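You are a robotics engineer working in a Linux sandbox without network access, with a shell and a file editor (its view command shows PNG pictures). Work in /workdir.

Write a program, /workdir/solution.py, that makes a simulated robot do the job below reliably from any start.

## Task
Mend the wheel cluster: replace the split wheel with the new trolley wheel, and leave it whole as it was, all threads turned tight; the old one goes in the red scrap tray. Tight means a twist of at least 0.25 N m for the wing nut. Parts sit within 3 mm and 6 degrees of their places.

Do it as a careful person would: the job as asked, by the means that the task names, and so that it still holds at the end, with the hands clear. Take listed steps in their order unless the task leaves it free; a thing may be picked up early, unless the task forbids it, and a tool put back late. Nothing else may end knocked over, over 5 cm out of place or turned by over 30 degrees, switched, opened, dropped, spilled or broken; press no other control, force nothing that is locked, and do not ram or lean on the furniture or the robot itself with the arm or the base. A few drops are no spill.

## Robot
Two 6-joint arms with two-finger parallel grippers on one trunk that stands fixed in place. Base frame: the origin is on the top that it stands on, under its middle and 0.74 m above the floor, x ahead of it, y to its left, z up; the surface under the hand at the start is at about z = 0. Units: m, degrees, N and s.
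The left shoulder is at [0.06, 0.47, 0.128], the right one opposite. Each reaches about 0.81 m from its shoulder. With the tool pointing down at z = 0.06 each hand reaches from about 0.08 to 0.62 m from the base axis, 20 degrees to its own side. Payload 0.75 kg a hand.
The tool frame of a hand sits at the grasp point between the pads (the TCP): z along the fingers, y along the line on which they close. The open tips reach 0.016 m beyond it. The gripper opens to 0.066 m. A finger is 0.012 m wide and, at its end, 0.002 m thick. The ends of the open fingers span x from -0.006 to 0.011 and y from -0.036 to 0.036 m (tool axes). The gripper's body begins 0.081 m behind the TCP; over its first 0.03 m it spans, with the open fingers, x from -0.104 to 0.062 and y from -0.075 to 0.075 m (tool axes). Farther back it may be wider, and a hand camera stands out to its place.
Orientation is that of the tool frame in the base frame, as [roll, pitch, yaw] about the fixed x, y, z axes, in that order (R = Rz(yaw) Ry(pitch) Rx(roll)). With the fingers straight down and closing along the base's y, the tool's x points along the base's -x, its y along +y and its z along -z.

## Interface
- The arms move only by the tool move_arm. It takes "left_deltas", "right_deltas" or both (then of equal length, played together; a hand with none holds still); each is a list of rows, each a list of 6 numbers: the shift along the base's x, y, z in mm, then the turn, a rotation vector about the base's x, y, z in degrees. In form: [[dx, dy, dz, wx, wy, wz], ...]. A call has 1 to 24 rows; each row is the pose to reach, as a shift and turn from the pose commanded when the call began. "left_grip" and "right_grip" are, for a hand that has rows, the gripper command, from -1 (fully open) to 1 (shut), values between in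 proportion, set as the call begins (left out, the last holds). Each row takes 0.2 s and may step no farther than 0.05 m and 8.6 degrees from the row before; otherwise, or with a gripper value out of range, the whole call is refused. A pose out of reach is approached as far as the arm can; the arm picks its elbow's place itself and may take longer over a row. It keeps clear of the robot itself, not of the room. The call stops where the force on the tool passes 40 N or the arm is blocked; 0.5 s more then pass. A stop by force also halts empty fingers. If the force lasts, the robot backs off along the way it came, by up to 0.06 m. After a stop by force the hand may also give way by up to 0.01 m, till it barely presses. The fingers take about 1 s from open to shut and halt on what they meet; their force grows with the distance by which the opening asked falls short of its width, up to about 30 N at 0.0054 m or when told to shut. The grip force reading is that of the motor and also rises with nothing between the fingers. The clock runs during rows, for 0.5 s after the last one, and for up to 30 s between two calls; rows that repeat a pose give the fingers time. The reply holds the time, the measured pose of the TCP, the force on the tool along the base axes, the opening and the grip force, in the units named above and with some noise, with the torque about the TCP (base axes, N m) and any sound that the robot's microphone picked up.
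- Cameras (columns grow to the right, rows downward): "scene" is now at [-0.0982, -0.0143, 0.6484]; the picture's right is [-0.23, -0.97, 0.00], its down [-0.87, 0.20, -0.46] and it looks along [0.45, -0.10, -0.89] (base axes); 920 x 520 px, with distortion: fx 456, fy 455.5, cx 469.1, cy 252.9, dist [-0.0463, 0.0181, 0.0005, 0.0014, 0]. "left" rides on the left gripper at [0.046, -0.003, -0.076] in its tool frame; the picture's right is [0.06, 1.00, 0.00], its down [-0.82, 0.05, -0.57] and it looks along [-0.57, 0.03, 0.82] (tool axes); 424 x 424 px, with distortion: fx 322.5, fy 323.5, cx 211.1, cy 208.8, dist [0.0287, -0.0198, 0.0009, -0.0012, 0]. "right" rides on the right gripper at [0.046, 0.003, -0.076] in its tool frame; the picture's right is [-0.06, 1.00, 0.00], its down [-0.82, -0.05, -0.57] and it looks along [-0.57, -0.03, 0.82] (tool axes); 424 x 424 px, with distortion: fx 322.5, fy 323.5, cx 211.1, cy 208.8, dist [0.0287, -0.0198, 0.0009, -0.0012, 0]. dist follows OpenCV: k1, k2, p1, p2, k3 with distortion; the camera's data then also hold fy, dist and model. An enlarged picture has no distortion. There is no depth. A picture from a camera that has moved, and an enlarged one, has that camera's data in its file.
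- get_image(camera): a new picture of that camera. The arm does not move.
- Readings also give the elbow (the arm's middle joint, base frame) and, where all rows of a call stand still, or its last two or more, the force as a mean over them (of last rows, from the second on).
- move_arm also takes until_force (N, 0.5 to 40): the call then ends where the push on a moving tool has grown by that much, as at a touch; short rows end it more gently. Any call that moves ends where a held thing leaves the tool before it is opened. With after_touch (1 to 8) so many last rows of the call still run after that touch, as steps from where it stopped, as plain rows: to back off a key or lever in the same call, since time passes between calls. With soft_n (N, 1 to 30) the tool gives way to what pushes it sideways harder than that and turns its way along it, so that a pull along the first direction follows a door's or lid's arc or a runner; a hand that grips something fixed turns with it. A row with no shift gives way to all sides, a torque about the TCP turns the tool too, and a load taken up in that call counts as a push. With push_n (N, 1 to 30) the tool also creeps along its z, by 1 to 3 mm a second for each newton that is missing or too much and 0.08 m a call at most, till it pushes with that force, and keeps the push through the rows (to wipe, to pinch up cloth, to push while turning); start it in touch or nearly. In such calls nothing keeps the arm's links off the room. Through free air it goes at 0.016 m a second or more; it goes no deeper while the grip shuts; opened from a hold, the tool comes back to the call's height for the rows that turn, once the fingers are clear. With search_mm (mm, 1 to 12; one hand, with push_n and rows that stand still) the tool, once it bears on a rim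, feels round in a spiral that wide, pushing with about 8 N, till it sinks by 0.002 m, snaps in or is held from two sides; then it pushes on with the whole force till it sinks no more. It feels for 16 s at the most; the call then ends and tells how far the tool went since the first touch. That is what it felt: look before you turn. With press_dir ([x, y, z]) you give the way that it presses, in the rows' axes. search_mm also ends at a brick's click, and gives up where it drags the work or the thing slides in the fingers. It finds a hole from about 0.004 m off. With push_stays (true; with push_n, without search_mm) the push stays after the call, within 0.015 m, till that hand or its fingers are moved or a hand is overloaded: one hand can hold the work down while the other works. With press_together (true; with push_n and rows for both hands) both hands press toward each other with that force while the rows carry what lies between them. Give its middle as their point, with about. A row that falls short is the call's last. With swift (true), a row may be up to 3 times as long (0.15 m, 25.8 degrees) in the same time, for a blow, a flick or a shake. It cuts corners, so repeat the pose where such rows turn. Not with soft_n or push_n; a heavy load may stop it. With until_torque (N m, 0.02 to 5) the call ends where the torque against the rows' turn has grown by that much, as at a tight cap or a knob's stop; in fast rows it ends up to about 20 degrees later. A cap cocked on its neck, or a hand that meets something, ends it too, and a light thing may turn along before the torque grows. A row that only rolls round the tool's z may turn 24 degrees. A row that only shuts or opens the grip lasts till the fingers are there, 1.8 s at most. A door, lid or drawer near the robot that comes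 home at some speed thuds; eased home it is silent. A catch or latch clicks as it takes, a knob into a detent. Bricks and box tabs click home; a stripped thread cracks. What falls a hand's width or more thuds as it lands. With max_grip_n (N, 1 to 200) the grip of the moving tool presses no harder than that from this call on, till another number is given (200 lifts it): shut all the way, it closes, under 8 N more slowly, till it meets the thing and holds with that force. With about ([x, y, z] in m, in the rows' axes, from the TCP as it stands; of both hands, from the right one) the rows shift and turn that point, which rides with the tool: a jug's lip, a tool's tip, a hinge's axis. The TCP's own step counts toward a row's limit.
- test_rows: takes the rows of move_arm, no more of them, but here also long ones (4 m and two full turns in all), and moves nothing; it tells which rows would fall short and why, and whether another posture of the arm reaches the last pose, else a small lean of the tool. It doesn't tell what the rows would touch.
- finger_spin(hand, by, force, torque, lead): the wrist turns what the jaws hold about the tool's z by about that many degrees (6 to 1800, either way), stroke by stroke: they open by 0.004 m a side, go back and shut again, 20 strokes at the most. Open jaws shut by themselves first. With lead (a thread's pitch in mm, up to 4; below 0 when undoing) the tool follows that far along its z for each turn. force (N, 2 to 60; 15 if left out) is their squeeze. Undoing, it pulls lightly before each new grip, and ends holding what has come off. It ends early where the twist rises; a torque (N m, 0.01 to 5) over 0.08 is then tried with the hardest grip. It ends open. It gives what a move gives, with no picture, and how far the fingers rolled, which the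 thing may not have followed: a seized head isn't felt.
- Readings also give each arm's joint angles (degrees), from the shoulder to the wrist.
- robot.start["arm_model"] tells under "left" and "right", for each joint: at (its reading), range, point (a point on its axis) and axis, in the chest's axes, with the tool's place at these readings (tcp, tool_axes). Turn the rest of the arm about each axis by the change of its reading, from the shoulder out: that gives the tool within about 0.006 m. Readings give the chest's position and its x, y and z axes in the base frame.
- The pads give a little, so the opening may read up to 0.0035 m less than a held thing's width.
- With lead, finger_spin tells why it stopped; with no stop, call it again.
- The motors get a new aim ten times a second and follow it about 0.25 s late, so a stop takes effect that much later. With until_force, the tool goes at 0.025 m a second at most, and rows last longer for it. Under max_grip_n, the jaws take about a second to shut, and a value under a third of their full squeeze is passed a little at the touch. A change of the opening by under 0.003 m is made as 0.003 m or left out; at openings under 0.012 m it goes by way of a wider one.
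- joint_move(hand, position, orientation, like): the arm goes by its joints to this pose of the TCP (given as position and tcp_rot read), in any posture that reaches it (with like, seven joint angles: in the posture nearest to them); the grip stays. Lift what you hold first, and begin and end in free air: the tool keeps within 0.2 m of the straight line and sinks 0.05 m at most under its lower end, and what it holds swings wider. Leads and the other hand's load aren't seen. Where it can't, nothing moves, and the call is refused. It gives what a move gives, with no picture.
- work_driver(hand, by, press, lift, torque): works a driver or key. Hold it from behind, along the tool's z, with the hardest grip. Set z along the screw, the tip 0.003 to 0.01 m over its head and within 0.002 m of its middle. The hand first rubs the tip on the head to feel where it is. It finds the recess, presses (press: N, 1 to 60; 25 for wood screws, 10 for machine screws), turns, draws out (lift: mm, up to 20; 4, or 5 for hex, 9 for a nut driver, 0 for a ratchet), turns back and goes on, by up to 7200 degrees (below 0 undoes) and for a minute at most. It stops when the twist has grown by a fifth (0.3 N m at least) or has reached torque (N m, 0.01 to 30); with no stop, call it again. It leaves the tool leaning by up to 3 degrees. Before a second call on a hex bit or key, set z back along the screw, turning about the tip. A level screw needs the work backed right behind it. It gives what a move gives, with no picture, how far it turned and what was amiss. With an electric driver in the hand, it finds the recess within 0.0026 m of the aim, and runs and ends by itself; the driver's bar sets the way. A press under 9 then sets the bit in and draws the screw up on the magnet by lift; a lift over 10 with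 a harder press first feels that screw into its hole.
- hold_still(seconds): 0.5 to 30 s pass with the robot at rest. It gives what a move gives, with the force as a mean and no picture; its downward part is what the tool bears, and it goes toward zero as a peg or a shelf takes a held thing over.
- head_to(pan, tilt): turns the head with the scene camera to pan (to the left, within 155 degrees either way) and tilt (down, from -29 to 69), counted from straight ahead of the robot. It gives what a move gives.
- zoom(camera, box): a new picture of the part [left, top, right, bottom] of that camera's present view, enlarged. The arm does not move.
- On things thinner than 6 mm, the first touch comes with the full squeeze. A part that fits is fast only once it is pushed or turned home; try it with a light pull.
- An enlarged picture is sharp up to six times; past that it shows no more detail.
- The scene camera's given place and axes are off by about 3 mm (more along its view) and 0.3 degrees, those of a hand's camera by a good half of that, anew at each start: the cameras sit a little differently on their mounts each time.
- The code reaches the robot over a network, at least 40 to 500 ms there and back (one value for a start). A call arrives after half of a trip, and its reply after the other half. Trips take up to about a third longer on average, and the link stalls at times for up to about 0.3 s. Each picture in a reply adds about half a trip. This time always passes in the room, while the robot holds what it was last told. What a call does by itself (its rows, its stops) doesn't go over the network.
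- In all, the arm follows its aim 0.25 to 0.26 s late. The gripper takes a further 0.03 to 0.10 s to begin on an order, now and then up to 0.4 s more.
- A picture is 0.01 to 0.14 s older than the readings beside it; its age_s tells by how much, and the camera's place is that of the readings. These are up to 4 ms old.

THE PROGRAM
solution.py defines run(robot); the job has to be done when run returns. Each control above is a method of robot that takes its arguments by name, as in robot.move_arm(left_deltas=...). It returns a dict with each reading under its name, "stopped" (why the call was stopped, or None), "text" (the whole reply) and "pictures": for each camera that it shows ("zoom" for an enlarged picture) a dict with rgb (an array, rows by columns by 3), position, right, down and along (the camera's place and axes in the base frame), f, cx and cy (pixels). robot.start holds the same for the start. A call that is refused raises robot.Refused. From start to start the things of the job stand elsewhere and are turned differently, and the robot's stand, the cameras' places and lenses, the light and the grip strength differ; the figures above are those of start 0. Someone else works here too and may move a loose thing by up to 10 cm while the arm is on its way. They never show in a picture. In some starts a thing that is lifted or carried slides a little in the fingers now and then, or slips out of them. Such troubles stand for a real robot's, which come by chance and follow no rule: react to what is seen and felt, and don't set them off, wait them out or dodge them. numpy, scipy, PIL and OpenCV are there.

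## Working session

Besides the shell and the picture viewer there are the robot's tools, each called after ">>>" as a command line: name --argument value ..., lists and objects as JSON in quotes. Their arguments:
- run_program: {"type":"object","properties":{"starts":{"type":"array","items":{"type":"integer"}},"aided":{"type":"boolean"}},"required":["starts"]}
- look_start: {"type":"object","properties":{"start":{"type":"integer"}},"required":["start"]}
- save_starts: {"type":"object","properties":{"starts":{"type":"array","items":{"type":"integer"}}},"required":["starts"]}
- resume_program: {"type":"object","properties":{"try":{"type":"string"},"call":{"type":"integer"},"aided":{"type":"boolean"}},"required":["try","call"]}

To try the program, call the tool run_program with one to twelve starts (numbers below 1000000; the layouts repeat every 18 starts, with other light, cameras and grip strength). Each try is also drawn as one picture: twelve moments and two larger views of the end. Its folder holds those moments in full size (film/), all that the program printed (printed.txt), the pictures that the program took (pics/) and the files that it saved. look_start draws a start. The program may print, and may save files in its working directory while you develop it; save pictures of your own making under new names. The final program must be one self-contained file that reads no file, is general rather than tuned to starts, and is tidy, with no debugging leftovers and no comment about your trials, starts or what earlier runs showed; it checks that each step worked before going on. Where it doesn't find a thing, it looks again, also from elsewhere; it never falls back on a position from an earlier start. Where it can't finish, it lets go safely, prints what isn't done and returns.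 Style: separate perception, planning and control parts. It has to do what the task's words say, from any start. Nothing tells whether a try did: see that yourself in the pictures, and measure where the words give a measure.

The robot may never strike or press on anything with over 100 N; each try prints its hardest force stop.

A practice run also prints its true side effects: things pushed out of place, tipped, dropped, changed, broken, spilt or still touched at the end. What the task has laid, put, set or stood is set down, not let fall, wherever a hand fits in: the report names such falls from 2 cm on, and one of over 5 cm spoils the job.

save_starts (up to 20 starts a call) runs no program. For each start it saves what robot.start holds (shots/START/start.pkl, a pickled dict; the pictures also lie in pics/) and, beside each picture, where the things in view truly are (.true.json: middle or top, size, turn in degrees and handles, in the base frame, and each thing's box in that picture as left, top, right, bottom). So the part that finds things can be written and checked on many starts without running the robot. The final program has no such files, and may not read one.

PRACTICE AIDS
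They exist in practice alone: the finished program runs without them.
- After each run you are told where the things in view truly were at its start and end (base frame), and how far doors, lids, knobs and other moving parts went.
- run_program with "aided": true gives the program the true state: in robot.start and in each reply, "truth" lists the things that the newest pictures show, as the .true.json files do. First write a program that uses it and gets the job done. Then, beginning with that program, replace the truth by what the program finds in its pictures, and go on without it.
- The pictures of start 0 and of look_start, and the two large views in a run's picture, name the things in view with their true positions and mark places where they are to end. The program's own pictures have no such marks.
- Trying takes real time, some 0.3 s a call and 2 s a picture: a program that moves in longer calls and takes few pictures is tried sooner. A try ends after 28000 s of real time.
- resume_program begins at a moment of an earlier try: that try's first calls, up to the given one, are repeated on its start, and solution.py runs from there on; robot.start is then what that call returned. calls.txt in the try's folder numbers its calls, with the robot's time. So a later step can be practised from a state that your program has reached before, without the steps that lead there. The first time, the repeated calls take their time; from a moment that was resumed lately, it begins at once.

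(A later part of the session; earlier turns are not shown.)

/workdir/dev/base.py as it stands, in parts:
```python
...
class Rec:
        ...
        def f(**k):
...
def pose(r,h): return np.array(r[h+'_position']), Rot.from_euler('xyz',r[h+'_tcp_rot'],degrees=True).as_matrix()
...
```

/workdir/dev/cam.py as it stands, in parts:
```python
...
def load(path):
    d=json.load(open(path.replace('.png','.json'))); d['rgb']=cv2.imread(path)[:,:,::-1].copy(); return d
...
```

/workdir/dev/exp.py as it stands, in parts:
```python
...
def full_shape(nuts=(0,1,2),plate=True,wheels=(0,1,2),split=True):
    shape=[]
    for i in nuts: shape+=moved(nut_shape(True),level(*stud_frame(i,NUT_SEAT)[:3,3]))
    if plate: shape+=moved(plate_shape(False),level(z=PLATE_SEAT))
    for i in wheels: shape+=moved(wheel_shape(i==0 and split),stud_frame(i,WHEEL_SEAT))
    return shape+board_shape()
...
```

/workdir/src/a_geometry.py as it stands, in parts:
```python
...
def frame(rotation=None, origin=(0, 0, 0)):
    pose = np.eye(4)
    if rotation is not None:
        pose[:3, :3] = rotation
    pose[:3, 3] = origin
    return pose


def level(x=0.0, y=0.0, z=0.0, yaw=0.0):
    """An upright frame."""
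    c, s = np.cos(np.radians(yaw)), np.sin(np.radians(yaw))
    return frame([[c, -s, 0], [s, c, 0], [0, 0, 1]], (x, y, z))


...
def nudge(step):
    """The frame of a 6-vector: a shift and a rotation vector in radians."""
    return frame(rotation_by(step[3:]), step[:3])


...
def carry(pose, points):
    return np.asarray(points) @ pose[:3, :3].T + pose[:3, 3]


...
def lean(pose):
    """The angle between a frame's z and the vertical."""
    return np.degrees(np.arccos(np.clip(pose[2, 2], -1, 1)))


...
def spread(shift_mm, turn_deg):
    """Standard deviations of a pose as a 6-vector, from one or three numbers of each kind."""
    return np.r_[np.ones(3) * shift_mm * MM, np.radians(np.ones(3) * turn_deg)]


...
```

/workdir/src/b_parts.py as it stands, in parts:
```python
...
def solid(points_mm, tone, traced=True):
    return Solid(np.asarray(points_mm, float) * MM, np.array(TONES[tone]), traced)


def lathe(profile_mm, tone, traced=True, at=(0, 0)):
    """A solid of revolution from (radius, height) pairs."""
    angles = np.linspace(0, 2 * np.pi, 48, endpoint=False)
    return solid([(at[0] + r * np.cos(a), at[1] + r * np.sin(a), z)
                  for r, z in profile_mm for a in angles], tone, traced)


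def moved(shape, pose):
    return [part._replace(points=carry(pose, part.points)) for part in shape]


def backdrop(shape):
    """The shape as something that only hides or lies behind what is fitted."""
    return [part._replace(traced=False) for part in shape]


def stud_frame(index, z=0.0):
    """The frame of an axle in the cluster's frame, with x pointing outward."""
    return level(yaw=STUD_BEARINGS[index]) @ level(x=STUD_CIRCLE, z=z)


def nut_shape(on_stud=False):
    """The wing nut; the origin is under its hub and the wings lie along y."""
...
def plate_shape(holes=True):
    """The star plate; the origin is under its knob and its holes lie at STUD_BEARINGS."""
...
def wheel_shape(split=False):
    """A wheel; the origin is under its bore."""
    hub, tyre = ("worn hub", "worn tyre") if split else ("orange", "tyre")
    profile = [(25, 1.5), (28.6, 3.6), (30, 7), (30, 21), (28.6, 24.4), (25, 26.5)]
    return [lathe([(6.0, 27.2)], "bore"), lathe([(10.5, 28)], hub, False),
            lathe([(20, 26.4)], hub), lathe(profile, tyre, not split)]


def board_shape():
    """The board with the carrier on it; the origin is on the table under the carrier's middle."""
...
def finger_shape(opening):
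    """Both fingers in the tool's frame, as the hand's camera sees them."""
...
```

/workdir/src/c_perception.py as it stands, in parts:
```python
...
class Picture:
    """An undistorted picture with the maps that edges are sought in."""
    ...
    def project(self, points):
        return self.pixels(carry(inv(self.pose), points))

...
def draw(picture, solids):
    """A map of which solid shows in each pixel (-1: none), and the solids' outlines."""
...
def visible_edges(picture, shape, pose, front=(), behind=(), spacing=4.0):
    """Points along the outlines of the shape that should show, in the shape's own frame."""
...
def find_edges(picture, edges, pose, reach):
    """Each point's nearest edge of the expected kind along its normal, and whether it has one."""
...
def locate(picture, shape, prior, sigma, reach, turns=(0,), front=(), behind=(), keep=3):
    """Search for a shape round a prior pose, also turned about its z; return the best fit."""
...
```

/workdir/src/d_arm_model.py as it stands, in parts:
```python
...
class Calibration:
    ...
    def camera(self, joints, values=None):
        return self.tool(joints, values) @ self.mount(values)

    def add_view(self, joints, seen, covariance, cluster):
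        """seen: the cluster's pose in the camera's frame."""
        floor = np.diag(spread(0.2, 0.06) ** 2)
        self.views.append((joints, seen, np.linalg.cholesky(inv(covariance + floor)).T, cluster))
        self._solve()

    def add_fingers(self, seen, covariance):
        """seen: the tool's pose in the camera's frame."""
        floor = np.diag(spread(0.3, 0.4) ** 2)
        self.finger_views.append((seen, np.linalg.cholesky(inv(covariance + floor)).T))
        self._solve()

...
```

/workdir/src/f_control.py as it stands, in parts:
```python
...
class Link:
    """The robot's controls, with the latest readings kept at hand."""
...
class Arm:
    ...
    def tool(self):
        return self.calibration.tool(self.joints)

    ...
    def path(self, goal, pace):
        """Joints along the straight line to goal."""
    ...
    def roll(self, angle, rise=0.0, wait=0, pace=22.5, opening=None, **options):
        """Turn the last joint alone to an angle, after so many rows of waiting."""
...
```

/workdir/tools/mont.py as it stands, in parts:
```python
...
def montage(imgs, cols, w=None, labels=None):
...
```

```bash
cd /workdir && cat > dev/ov1.py <<'E'
import sys; sys.path.insert(0,'/workdir/dev')
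from exp import *
import cv2
log=pickle.load(open('runs/008_start6/log.pkl','rb'))
class Fake:
    start=log[0][2]
link=Link(Fake); L=Arm(link,'left'); C=level(.24,.065)
V=[]
for i,(n,k,o) in enumerate(log):
    if 'left_opening' in o: link.readings=o
    if n=='get_image' and 'left' in o['pictures']: V.append((i,o['pictures']['left'],L.joints,L.opening,o['truth']))
print([(j,v[0],round(v[3]*1000)) for j,v in enumerate(V)])
def pic(j):
    p=Picture(V[j][1]); p.pose=L.calibration.camera(V[j][2]); return p
def fing(j): return moved(finger_shape(V[j][3]),L.calibration.tool(V[j][2]))
p=pic(0); f=locate(p,finger_shape(.066),L.calibration.tool(V[0][2]),spread(2,.3),.006); L.calibration.add_fingers(inv(p.pose)@f.pose,f.covariance)
S={0:full_shape(),1:full_shape(),2:full_shape(),3:full_shape(),7:full_shape((1,2)),11:full_shape((2,)),15:full_shape(()),21:full_shape((),False),22:full_shape((),False),23:full_shape((),False),32:full_shape((),False,(1,2))}
for j,sh in S.items():
    p=pic(j); f=locate(p,sh,C,spread(20,5),.045 if j==0 else .005,(-6,0,6) if j==0 else (0,),fing(j)); L.calibration.add_view(V[j][2],inv(p.pose)@f.pose,f.covariance,C); print(j,f.support)
pickle.dump((V,L.calibration.values),open('dev/cal008.pkl','wb'))
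E
python3 dev/ov1.py
```

```text
[(0, 5, 66), (1, 7, 66), (2, 9, 66), (3, 12, 50), (4, 60, 34), (5, 66, 34), (6, 70, 56), (7, 74, 50), (8, 120, 36), (9, 126, 36), (10, 130, 55), (11, 135, 50), (12, 184, 36), (13, 188, 36), (14, 192, 55), (15, 195, 50), (16, 200, 25), (17, 202, 25), (18, 204, 25), (19, 211, 50), (20, 213, 50), (21, 217, 66), (22, 219, 66), (23, 221, 66), (24, 223, 66), (25, 229, 66), (26, 234, 66), (27, 236, 59), (28, 238, 59), (29, 248, 66), (30, 250, 66), (31, 252, 66), (32, 254, 66)]
0 0.918918918918919
1 0.9278350515463918
2 0.9283582089552239
3 0.918429003021148
7 0.9290322580645162
11 0.9575371549893843
15 0.8706467661691543
21 0.7953488372093023
22 0.9044715447154471
23 0.8817427385892116
32 0.8060747663551402
```

```bash
cd /workdir && cat > dev/v8.py <<'E'
import sys; sys.path.insert(0,'/workdir/dev')
from exp import *
import cv2
log=pickle.load(open('/workdir/runs/008_start6/log.pkl','rb'))
class Fake:
    start=log[0][2]
link=Link(Fake); L=Arm(link,'left'); C=level(.24,.065)
V,L.calibration.values=pickle.load(open('/workdir/dev/cal008.pkl','rb'))
def pic(j):
    p=Picture(V[j][1]); p.pose=L.calibration.camera(V[j][2]); return p
def tool(j): return L.calibration.tool(V[j][2])
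def fing(j): return moved(finger_shape(V[j][3]),tool(j))
def outl(p,solids,centre,half,sc=5):
    c=np.round(p.project(np.array(centre,float))).astype(int)
    M=np.array([[sc,0,(half-c[0])*sc],[0,sc,(half-c[1])*sc]],float)
    img=cv2.warpAffine((255*(p.rgb[:,:,::-1]/255)**.6).astype(np.uint8),M,(2*half*sc,2*half*sc),flags=cv2.INTER_CUBIC)
    for i,(pts,px) in draw(p,solids)[1].items():
        cv2.polylines(img,[np.round((px*sc+M[:,2])*16).astype(np.int32)],True,(0,255,0),1,cv2.LINE_AA,4)
    return img
E
cat > dev/ov2.py <<'E'
from v8 import *
ims=[]
def axle(): return [lathe([(3,76)],'steel'),lathe([(4,62),(4,73),(3,76)],'steel'),lathe([(5,32),(5,62)],'steel')]
post=[lathe([(10,32),(10,62)],'steel')]
for j in (30,31,32): ims.append(outl(pic(j),moved(axle(),C@stud_frame(0))+moved(post,C)+moved(plate_shape(False)[1:],C@level(z=.029)),[.19,.065,.05],80,3))
ims.append(outl(pic(26),moved(axle()[:2],C@stud_frame(0))+moved(wheel_shape(),C@stud_frame(0,WHEEL_SEAT))+fing(26),[.18,.065,.06],120,2))
ims.append(outl(pic(16),moved(plate_shape(),C@level(z=PLATE_SEAT))+fing(16),[.24,.065,.07],120,2))
ims.append(outl(pic(15),moved(plate_shape(),C@level(z=PLATE_SEAT))+fing(15),[.24,.065,.07],80,3))
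p=pic(8); f=locate(p,nut_shape(),level(*tool(8)[:3,3]-[0,0,.0215]),spread(2,6),.004,front=fing(8)); print(f.support,(inv(tool(8))@f.pose)[:3,3],lean(f.pose))
ims.append(outl(p,moved(nut_shape(),f.pose)+fing(8),f.pose[:3,3],80,3))
p=pic(32); P=level(.195,.146,.02,0)
P=level(.21,.146,.017,-4)@frame(Rotation.from_euler('x',-17,degrees=True).as_matrix())
p=pic(21); f=locate(p,plate_shape(),P,spread(10,10),.02,(-8,0,8),front=fing(21)+full_shape((),False)[:12],behind=moved(board_shape(),C)); print(f.support,f.count,f.pose[:3,3],lean(f.pose))
for j in (21,22,30,32): ims.append(outl(pic(j),moved(plate_shape(),f.pose),carry(f.pose,[.02,-.035,0]),80,3))
ims.append(outl(pic(23),moved(axle()[:2],C@stud_frame(1))+moved(wheel_shape(),C@stud_frame(1,WHEEL_SEAT)),[.27,.117,.06],80,3))
cv2.imwrite('/workdir/view/m.png',montage(ims,4,480))
E
cd dev && python3 ov2.py
```

```text
0.7272727272727273 [-0.    0.    0.02] 3.3866973122112713
0.7906976744186046 102 [0.21 0.14 0.02] 18.56867563892622
```

View /workdir/view/m.png

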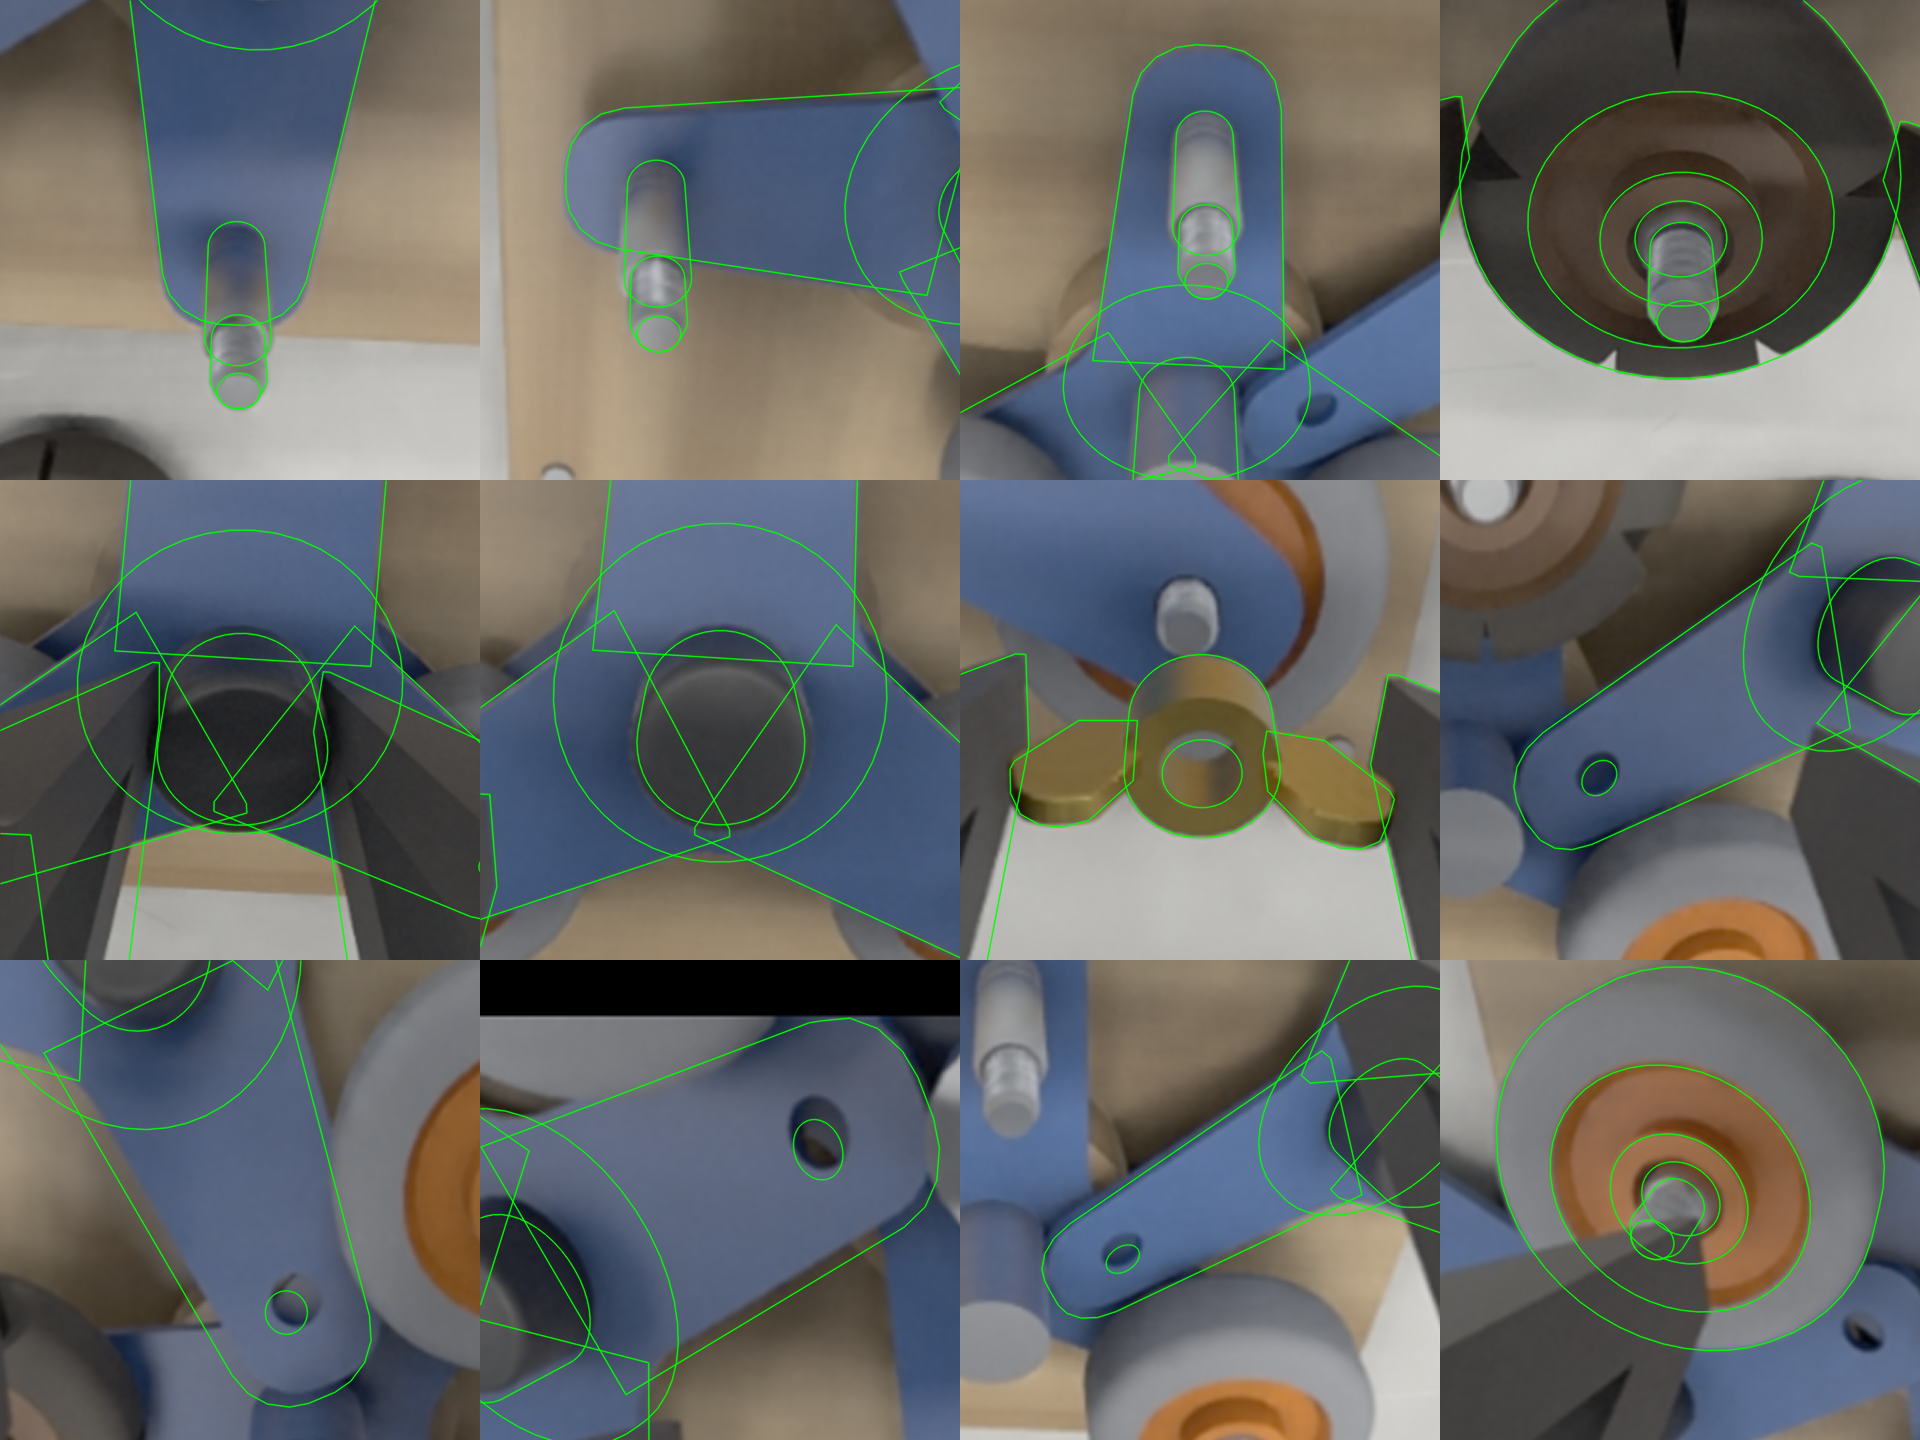

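```bash
cd /workdir && cat > dev/ba2.py <<'E'
from v8 import *
from scipy.optimize import least_squares
def sdist(p,part,targets):
    px=p.project(part.points); h=cv2.convexHull(px.astype(np.float32),returnPoints=False).ravel(); a=px[h]; b=np.roll(a,-1,0)
    n=(b-a)[:,::-1]*[1,-1]; n/=norm(n,axis=1,keepdims=True)+1e-9
    return ((targets[:,None]-a[None])*n[None]).sum(2).max(1)
def fit(make,x0,sig,rounds=(4,3,2,2)):
    # make(x) -> list of (picture, solids, front, behind)
    x=np.array(x0,float); x0=x.copy()
    for reach in rounds:
        T=[]
        for vi,(p,sol,fr,be) in enumerate(make(x)):
            for k,part in enumerate(sol):
                if not part.traced: continue
                e=visible_edges(p,[part],np.eye(4),fr+sol[:k],sol[k+1:]+be,spacing=2.5)
                if len(e.points)<2: continue
                t,g=find_edges(p,e,np.eye(4),reach)
                if g.sum(): T.append((vi,k,t[g]))
        def res(x):
            M=make(x); return np.concatenate([sdist(M[vi][0],M[vi][1][k],t) for vi,k,t in T]+[(x-x0)/sig])
        r=least_squares(res,x,loss='soft_l1',f_scale=.4,diff_step=None,max_nfev=8,x_scale=sig); x=r.x
        print(len(r.fun),np.median(np.abs(r.fun)).round(3),x)
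    return x
P={j:pic(j) for j in range(33)}
if __name__=='__main__':
    F={j:fing(j) for j in range(33)}
    def nut(x):
        wing=list(zip(x[0:16:2],x[1:16:2])); t=x[16]
        s=[solid([(a,side*r,z) for r,z in wing for a in (-t,t)],'brass') for side in (1,-1)]
        return s+[lathe([(x[17],11)],'bore'),lathe([(x[18],0),(x[18],x[19])],'brass')]
    x0=[7.5,4,13.2,4.5,18.8,13.5,19,15,17.6,18.4,15.6,19.9,13.4,20,7.5,11,1.4,4.1,8,11]
    free=[4,5,8,9,12,13,6,10,14]; poses=[]
    for j in free:
        pr=level(*tool(j)[:3,3]-[0,0,.0205]) if j not in (6,10,14) else level(*tool(j)[:2,3],0)
        f=locate(P[j],nut_shape(),pr,spread(2,6) if j not in (6,10,14) else spread([3,3,.5],[.2,.2,5]),.004,front=F[j]); poses.append(f.pose); print(j,f.support)
    back=full_shape(())
    def make(x):
        sh=nut(x); out=[]
        for j,ns in ((0,(0,1,2)),(1,(0,1,2)),(2,(0,1,2)),(3,(0,)),(7,(1,)),(11,(2,))):
            out.append((P[j],sum([moved(sh[:2]+backdrop([lathe([(3,11.1)],'steel')])+sh[2:],level(*stud_frame(i,NUT_SEAT)[:3,3]+C[:3,3])) for i in ns],[]),F[j],moved(back,C)))
        for n,j in enumerate(free): out.append((P[j],moved(sh,poses[n]@nudge(x[20+6*n:26+6*n]*[1e-3,1e-3,1e-3,.01,.01,.01])),F[j],moved(back,C) if j in (4,8,12) else []))
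        return out
    x=fit(make,x0+[0]*54,np.array([.7]*16+[.3]*4+[1,1,1,3,3,3]*6+[1,1,.3,.1,.1,3]*3),(3,2,2))
    print(list(x[:20].round(1)))
    M=make(x); cv2.imwrite('/workdir/view/m.png',montage([outl(p,s,s[3].points.mean(0),70,3) for p,s,_,_ in M[3:]],4,420))
E
cd dev && time python3 ba2.py
```

```text
4 0.735632183908046
5 0.7209302325581395
8 0.7272727272727273
9 0.7386363636363636
12 0.7777777777777778
13 0.7191011235955056
6 0.8947368421052632
10 0.92
14 0.8947368421052632
2121 0.21 [ 7.68  3.63 12.94  5.01 18.44 13.23 18.63 14.95 17.51 18.81 15.78 20.65 10.66 20.    7.07 11.48  1.51  4.29  7.77 11.38 -0.69 -0.11  1.32 -0.02 -5.29 -0.08 -0.67 -0.11  1.33  0.69 -4.63
  0.14 -0.48 -0.14  0.93  0.32 -4.    0.24 -0.5  -0.11  0.97 -0.11 -4.15  0.06 -0.38 -0.09  0.73 -1.97 -3.5  -1.12 -0.49 -0.08  0.97 -0.19 -4.19 -0.13 -0.12 -0.01 -0.    0.    0.   -0.12
 -0.12 -0.06  0.02  0.    0.   -0.12 -0.15 -0.02  0.05  0.    0.   -0.04]
2129 0.167 [ 7.44  3.44 12.89  4.91 18.36 13.06 18.63 14.96 17.26 19.53 15.15 20.82 10.36 19.7   6.37 11.37  1.48  4.3   7.76 11.36 -0.82 -0.13  1.59 -0.19 -5.87 -0.52 -0.7  -0.12  1.43  0.41 -5.06
  0.   -0.52 -0.15  1.03  0.03 -4.29  0.09 -0.61 -0.12  1.21  0.09 -4.57  0.24 -0.43 -0.08  0.89 -1.67 -4.14 -0.99 -0.53 -0.08  1.07 -0.23 -4.4  -0.22 -0.15 -0.02  0.02  0.    0.   -0.09
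 -0.13 -0.06  0.04 -0.    0.   -0.06 -0.17 -0.04  0.09 -0.    0.    0.03]
2102 0.166 [ 7.51  3.43 12.91  4.97 18.44 13.2  18.61 14.99 17.12 19.77 14.79 20.8  10.24 19.52  6.29 11.09  1.5   4.3   7.76 11.35 -0.86 -0.15  1.65 -0.24 -5.88 -0.55 -0.73 -0.12  1.49  0.33 -5.02
 -0.11 -0.49 -0.15  0.98 -0.01 -4.24 -0.02 -0.6  -0.12  1.19  0.18 -4.52  0.28 -0.42 -0.09  0.87 -1.66 -4.05 -0.95 -0.51 -0.08  1.04 -0.14 -4.34 -0.15 -0.14 -0.02  0.02 -0.    0.   -0.05
 -0.13 -0.06  0.05 -0.    0.   -0.01 -0.17 -0.03  0.08 -0.    0.    0.03]
[np.float64(7.5), np.float64(3.4), np.float64(12.9), np.float64(5.0), np.float64(18.4), np.float64(13.2), np.float64(18.6), np.float64(15.0), np.float64(17.1), np.float64(19.8), np.float64(14.8), np.float64(20.8), np.float64(10.2), np.float64(19.5), np.float64(6.3), np.float64(11.1), np.float64(1.5), np.float64(4.3), np.float64(7.8), np.float64(11.4)]
real	0m14.124s
user	0m16.077s
sys	0m0.220s
```

View /workdir/view/m.png

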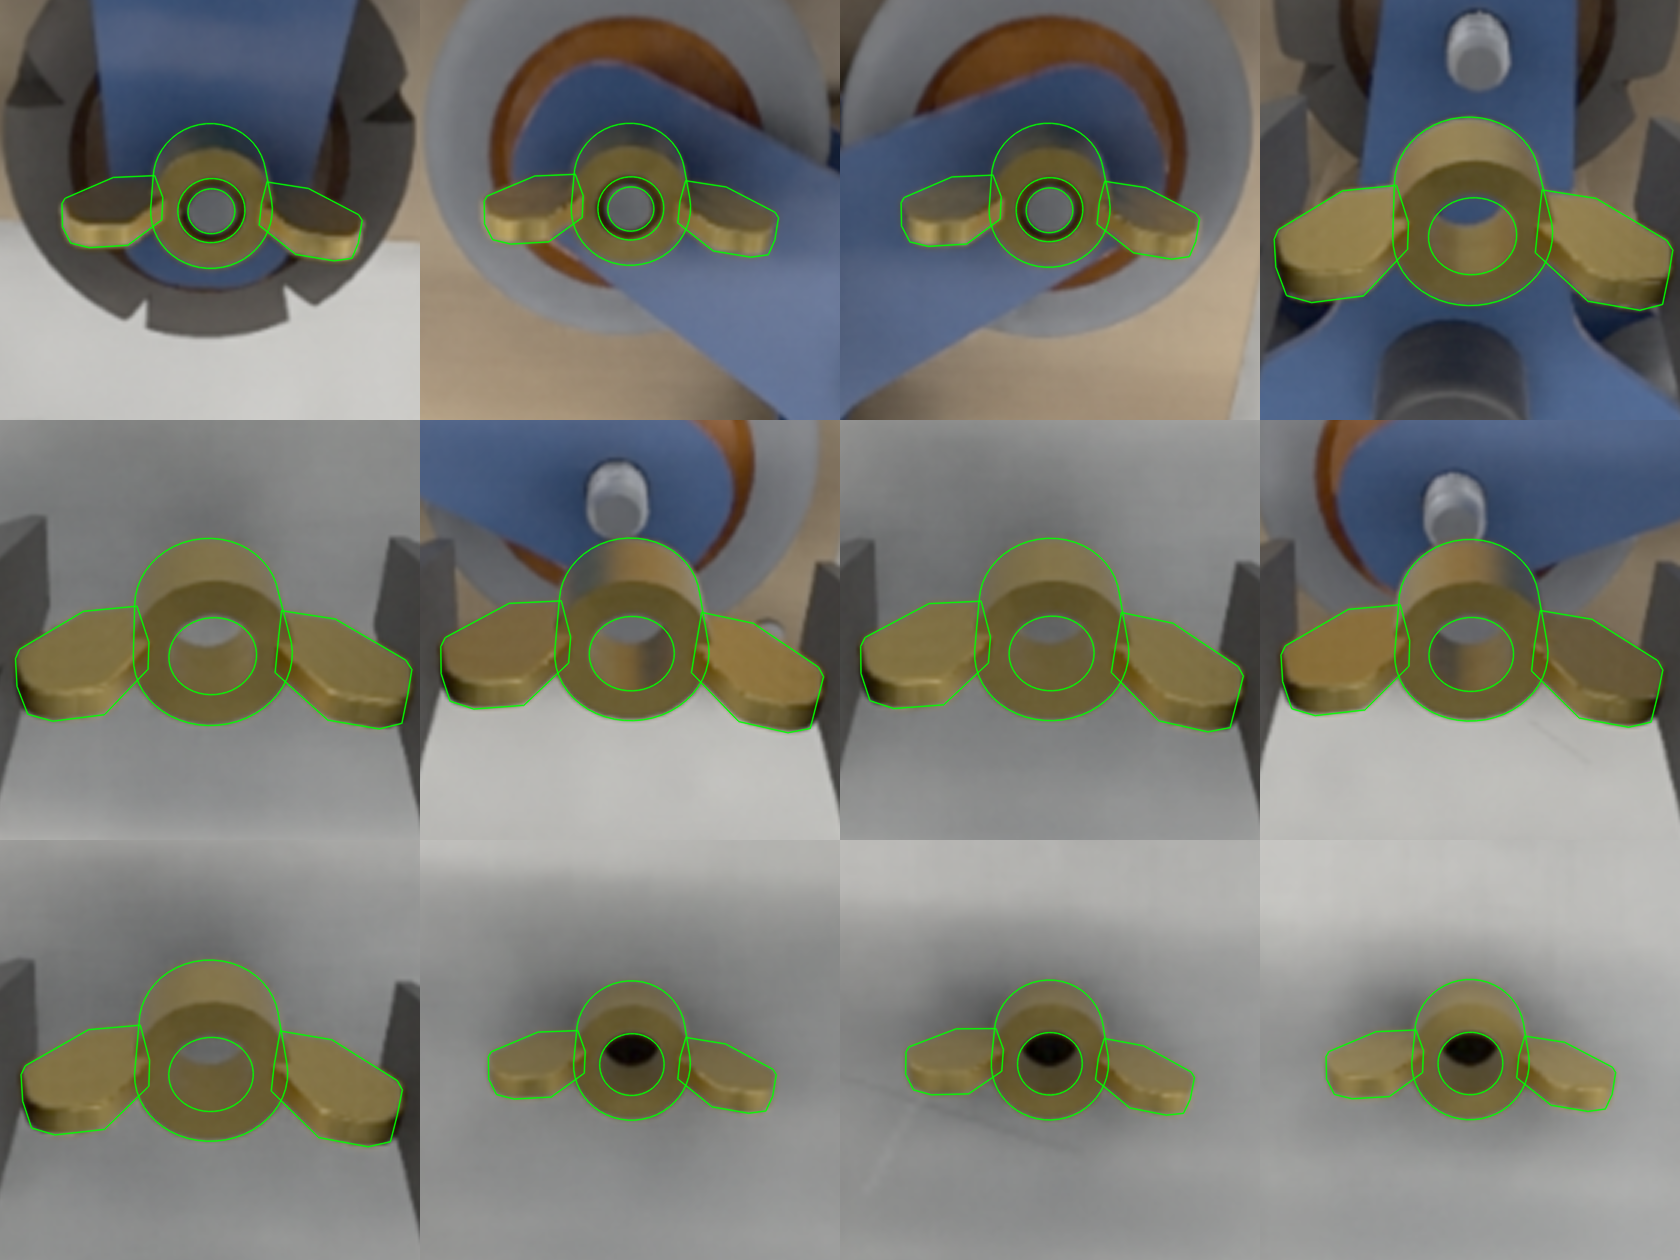

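```bash
cd /workdir && python3 - <<'E'
import pickle,json,glob,numpy as np
np.set_printoptions(precision=3,suppress=True)
for i in range(18):
    s=pickle.load(open(f'shots/{i}/start.pkl','rb')); p=s['pictures']['scene']
    t=json.load(open(glob.glob(f'shots/{i}/pics/*scene.true.json')[0])); t=t if isinstance(t,list) else t.get('things',t)
    d={x['name']:x for x in t}
    nw=[x['centre'][:2] for x in t if x['name']=='trolley wheel' and x['centre'][2]<.02]
    lf=d.get('wheel cluster leaflet',{})
    print(i,np.array(p['position']),round(p['f']),s['head pan, tilt'],'new',nw,'tray',d['scrap tray']['centre'][:2],d['scrap tray']['yaw'],'leaf',lf.get('centre'),lf.get('yaw'),s['chest position'],s['left_position'],s['right_position'])
E
cat > dev/ov3.py <<'E'
from v8 import *
ims=[]
for j in (2,23,24,26,29,30):
    p=pic(j); sol=[lathe([(38,0),(38,50)],'steel'),lathe([(25,50)],'steel'),lathe([(25,100)],'steel',at=(-10,0))]
    ims.append(outl(p,sol,[0,0,.04],90,3))
p=Picture(log[0][2]['pictures']['scene']); ims.append(outl(p,sol,[0,0,.04],135,2))
cv2.imwrite('/workdir/view/m.png',montage(ims,4,480))
E
cd dev; python3 ov3.py
```

```text
0 [-0.098 -0.014  0.648] 456 [-13.0, 62.8] new [[0.184, -0.106]] tray [0.181, -0.294] -98.0 leaf [0.459, -0.04, 0.133] -99.0 [0.0, 0.0, 0.1281] [0.3506, 0.0519, 0.2405] [0.3487, -0.2311, 0.2434]
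1 [-0.106 -0.014  0.642] 385 [-14.2, 68.8] new [[0.144, -0.064]] tray [0.118, -0.275] -56.0 leaf [0.532, 0.138, 0.133] -84.0 [-0.0, 0.0001, 0.1281] [0.3312, 0.1268, 0.2418] [0.352, -0.2267, 0.2438]
2 [-0.1   -0.001  0.646] 351 [-1.2, 65.2] new [[0.095, -0.04]] tray [0.253, -0.275] 47.0 leaf [0.471, 0.016, 0.133] -86.0 [0.0002, -0.0001, 0.1281] [0.3455, 0.0772, 0.2413] [0.3102, -0.1714, 0.2863]
3 [-0.101 -0.012  0.646] 455 [-11.2, 65.3] new [[0.153, -0.103]] tray [0.314, -0.264] -107.0 leaf [0.461, 0.19, 0.133] -75.0 [0.0002, 0.0001, 0.128] [0.2857, 0.0531, 0.2638] [0.3564, -0.2191, 0.2426]
4 [-0.094  0.009  0.652] 372 [7.8, 59.8] new [[0.105, 0.011]] tray [0.3, -0.268] -113.0 leaf [0.465, 0.1, 0.133] -76.0 [0.0, 0.0, 0.1281] [0.3361, 0.112, 0.2422] [0.3129, -0.1667, 0.2778]
5 [-0.111 -0.026  0.642] 415 [-27.9, 68.8] new [[0.294, -0.148]] tray [0.239, -0.31] -115.0 leaf [0.5, 0.01, 0.133] -94.0 [0.0, 0.0002, 0.128] [0.349, 0.0608, 0.2408] [0.355, -0.2212, 0.2431]
6 [-0.099 -0.019  0.649] 393 [-17.5, 62.2] new [[0.185, -0.141]] tray [0.304, -0.303] -90.0 leaf [0.561, 0.029, 0.133] -89.0 [-0.0001, -0.0, 0.1281] [0.2826, 0.0671, 0.2794] [0.314, -0.1641, 0.2421]
7 [-0.084 -0.002  0.662] 331 [-1.5, 51.3] new [[0.151, -0.101]] tray [0.184, -0.282] -99.0 leaf [0.499, -0.036, 0.133] -109.0 [-0.0001, -0.0, 0.1279] [0.344, 0.0847, 0.2421] [0.3103, -0.1718, 0.2433]
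8 [-0.108 -0.02   0.642] 406 [-20.8, 68.8] new [[0.12, 0.086]] tray [0.112, -0.21] -66.0 leaf [0.493, 0.083, 0.133] -107.0 [0.0001, -0.0, 0.1279] [0.3056, 0.1793, 0.2667] [0.3442, -0.083, 0.2409]
9 [-0.095 -0.012  0.651] 430 [-10.7, 60.3] new [[0.296, -0.1]] tray [0.146, -0.235] -116.0 leaf [0.581, -0.042, 0.133] -90.0 [-0.0001, 0.0001, 0.1282] [0.3348, 0.1171, 0.2715] [0.3057, -0.1785, 0.2702]
10 [-0.102  0.013  0.645] 407 [12.9, 65.8] new [[0.062, 0.105]] tray [0.177, -0.153] -77.0 leaf [0.459, 0.019, 0.133] -89.0 [0.0, 0.0001, 0.128] [0.3467, 0.2351, 0.2433] [0.2799, -0.0748, 0.2785]
11 [-0.092 -0.018  0.656] 415 [-14.6, 56.6] new [[0.113, -0.187]] tray [0.321, -0.35] -101.0 leaf [0.533, -0.01, 0.133] -101.0 [0.0, 0.0001, 0.1279] [0.2904, 0.0094, 0.241] [0.3745, -0.3522, 0.2842]
12 [-0.087 -0.018  0.661] 346 [-14.3, 52.1] new [[0.29, -0.137]] tray [0.222, -0.267] -91.0 leaf [0.526, 0.094, 0.133] -101.0 [0.0001, 0.0, 0.1278] [0.3428, 0.0915, 0.2647] [0.306, -0.1784, 0.2794]
13 [-0.107 -0.023  0.643] 460 [-23.3, 67.5] new [[0.259, -0.093]] tray [0.272, -0.301] -96.0 leaf [0.499, 0.005, 0.133] -93.0 [0.0002, -0.0002, 0.1281] [0.3405, 0.0984, 0.2419] [0.345, -0.236, 0.2425]
14 [-0.104 -0.032  0.649] 404 [-29.2, 61.9] new [[0.236, -0.088]] tray [0.084, -0.197] 47.0 leaf [0.518, 0.091, 0.133] -75.0 [0.0001, 0.0001, 0.1278] [0.3437, 0.0856, 0.2412] [0.3074, -0.1765, 0.2895]
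15 [-0.104  0.039  0.653] 345 [34.9, 59.0] new [[0.336, 0.055]] tray [0.184, 0.208] 28.0 leaf None None [-0.0, -0.0, 0.128] [0.3284, 0.1344, 0.2431] [0.2781, -0.0825, 0.2777]
16 [-0.106 -0.014  0.642] 418 [-14.9, 68.8] new [[0.112, 0.185]] tray [0.129, -0.184] -98.0 leaf [0.505, 0.093, 0.133] -107.0 [0.0001, 0.0, 0.128] [0.3032, 0.1832, 0.2854] [0.3482, -0.0664, 0.241]
17 [-0.103 -0.036  0.652] 419 [-32.4, 59.6] new [[0.138, -0.11]] tray [0.299, -0.332] -85.0 leaf [0.574, 0.14, 0.133] -92.0 [0.0001, -0.0, 0.1281] [0.2894, 0.0194, 0.2414] [0.2789, -0.2189, 0.324]
```

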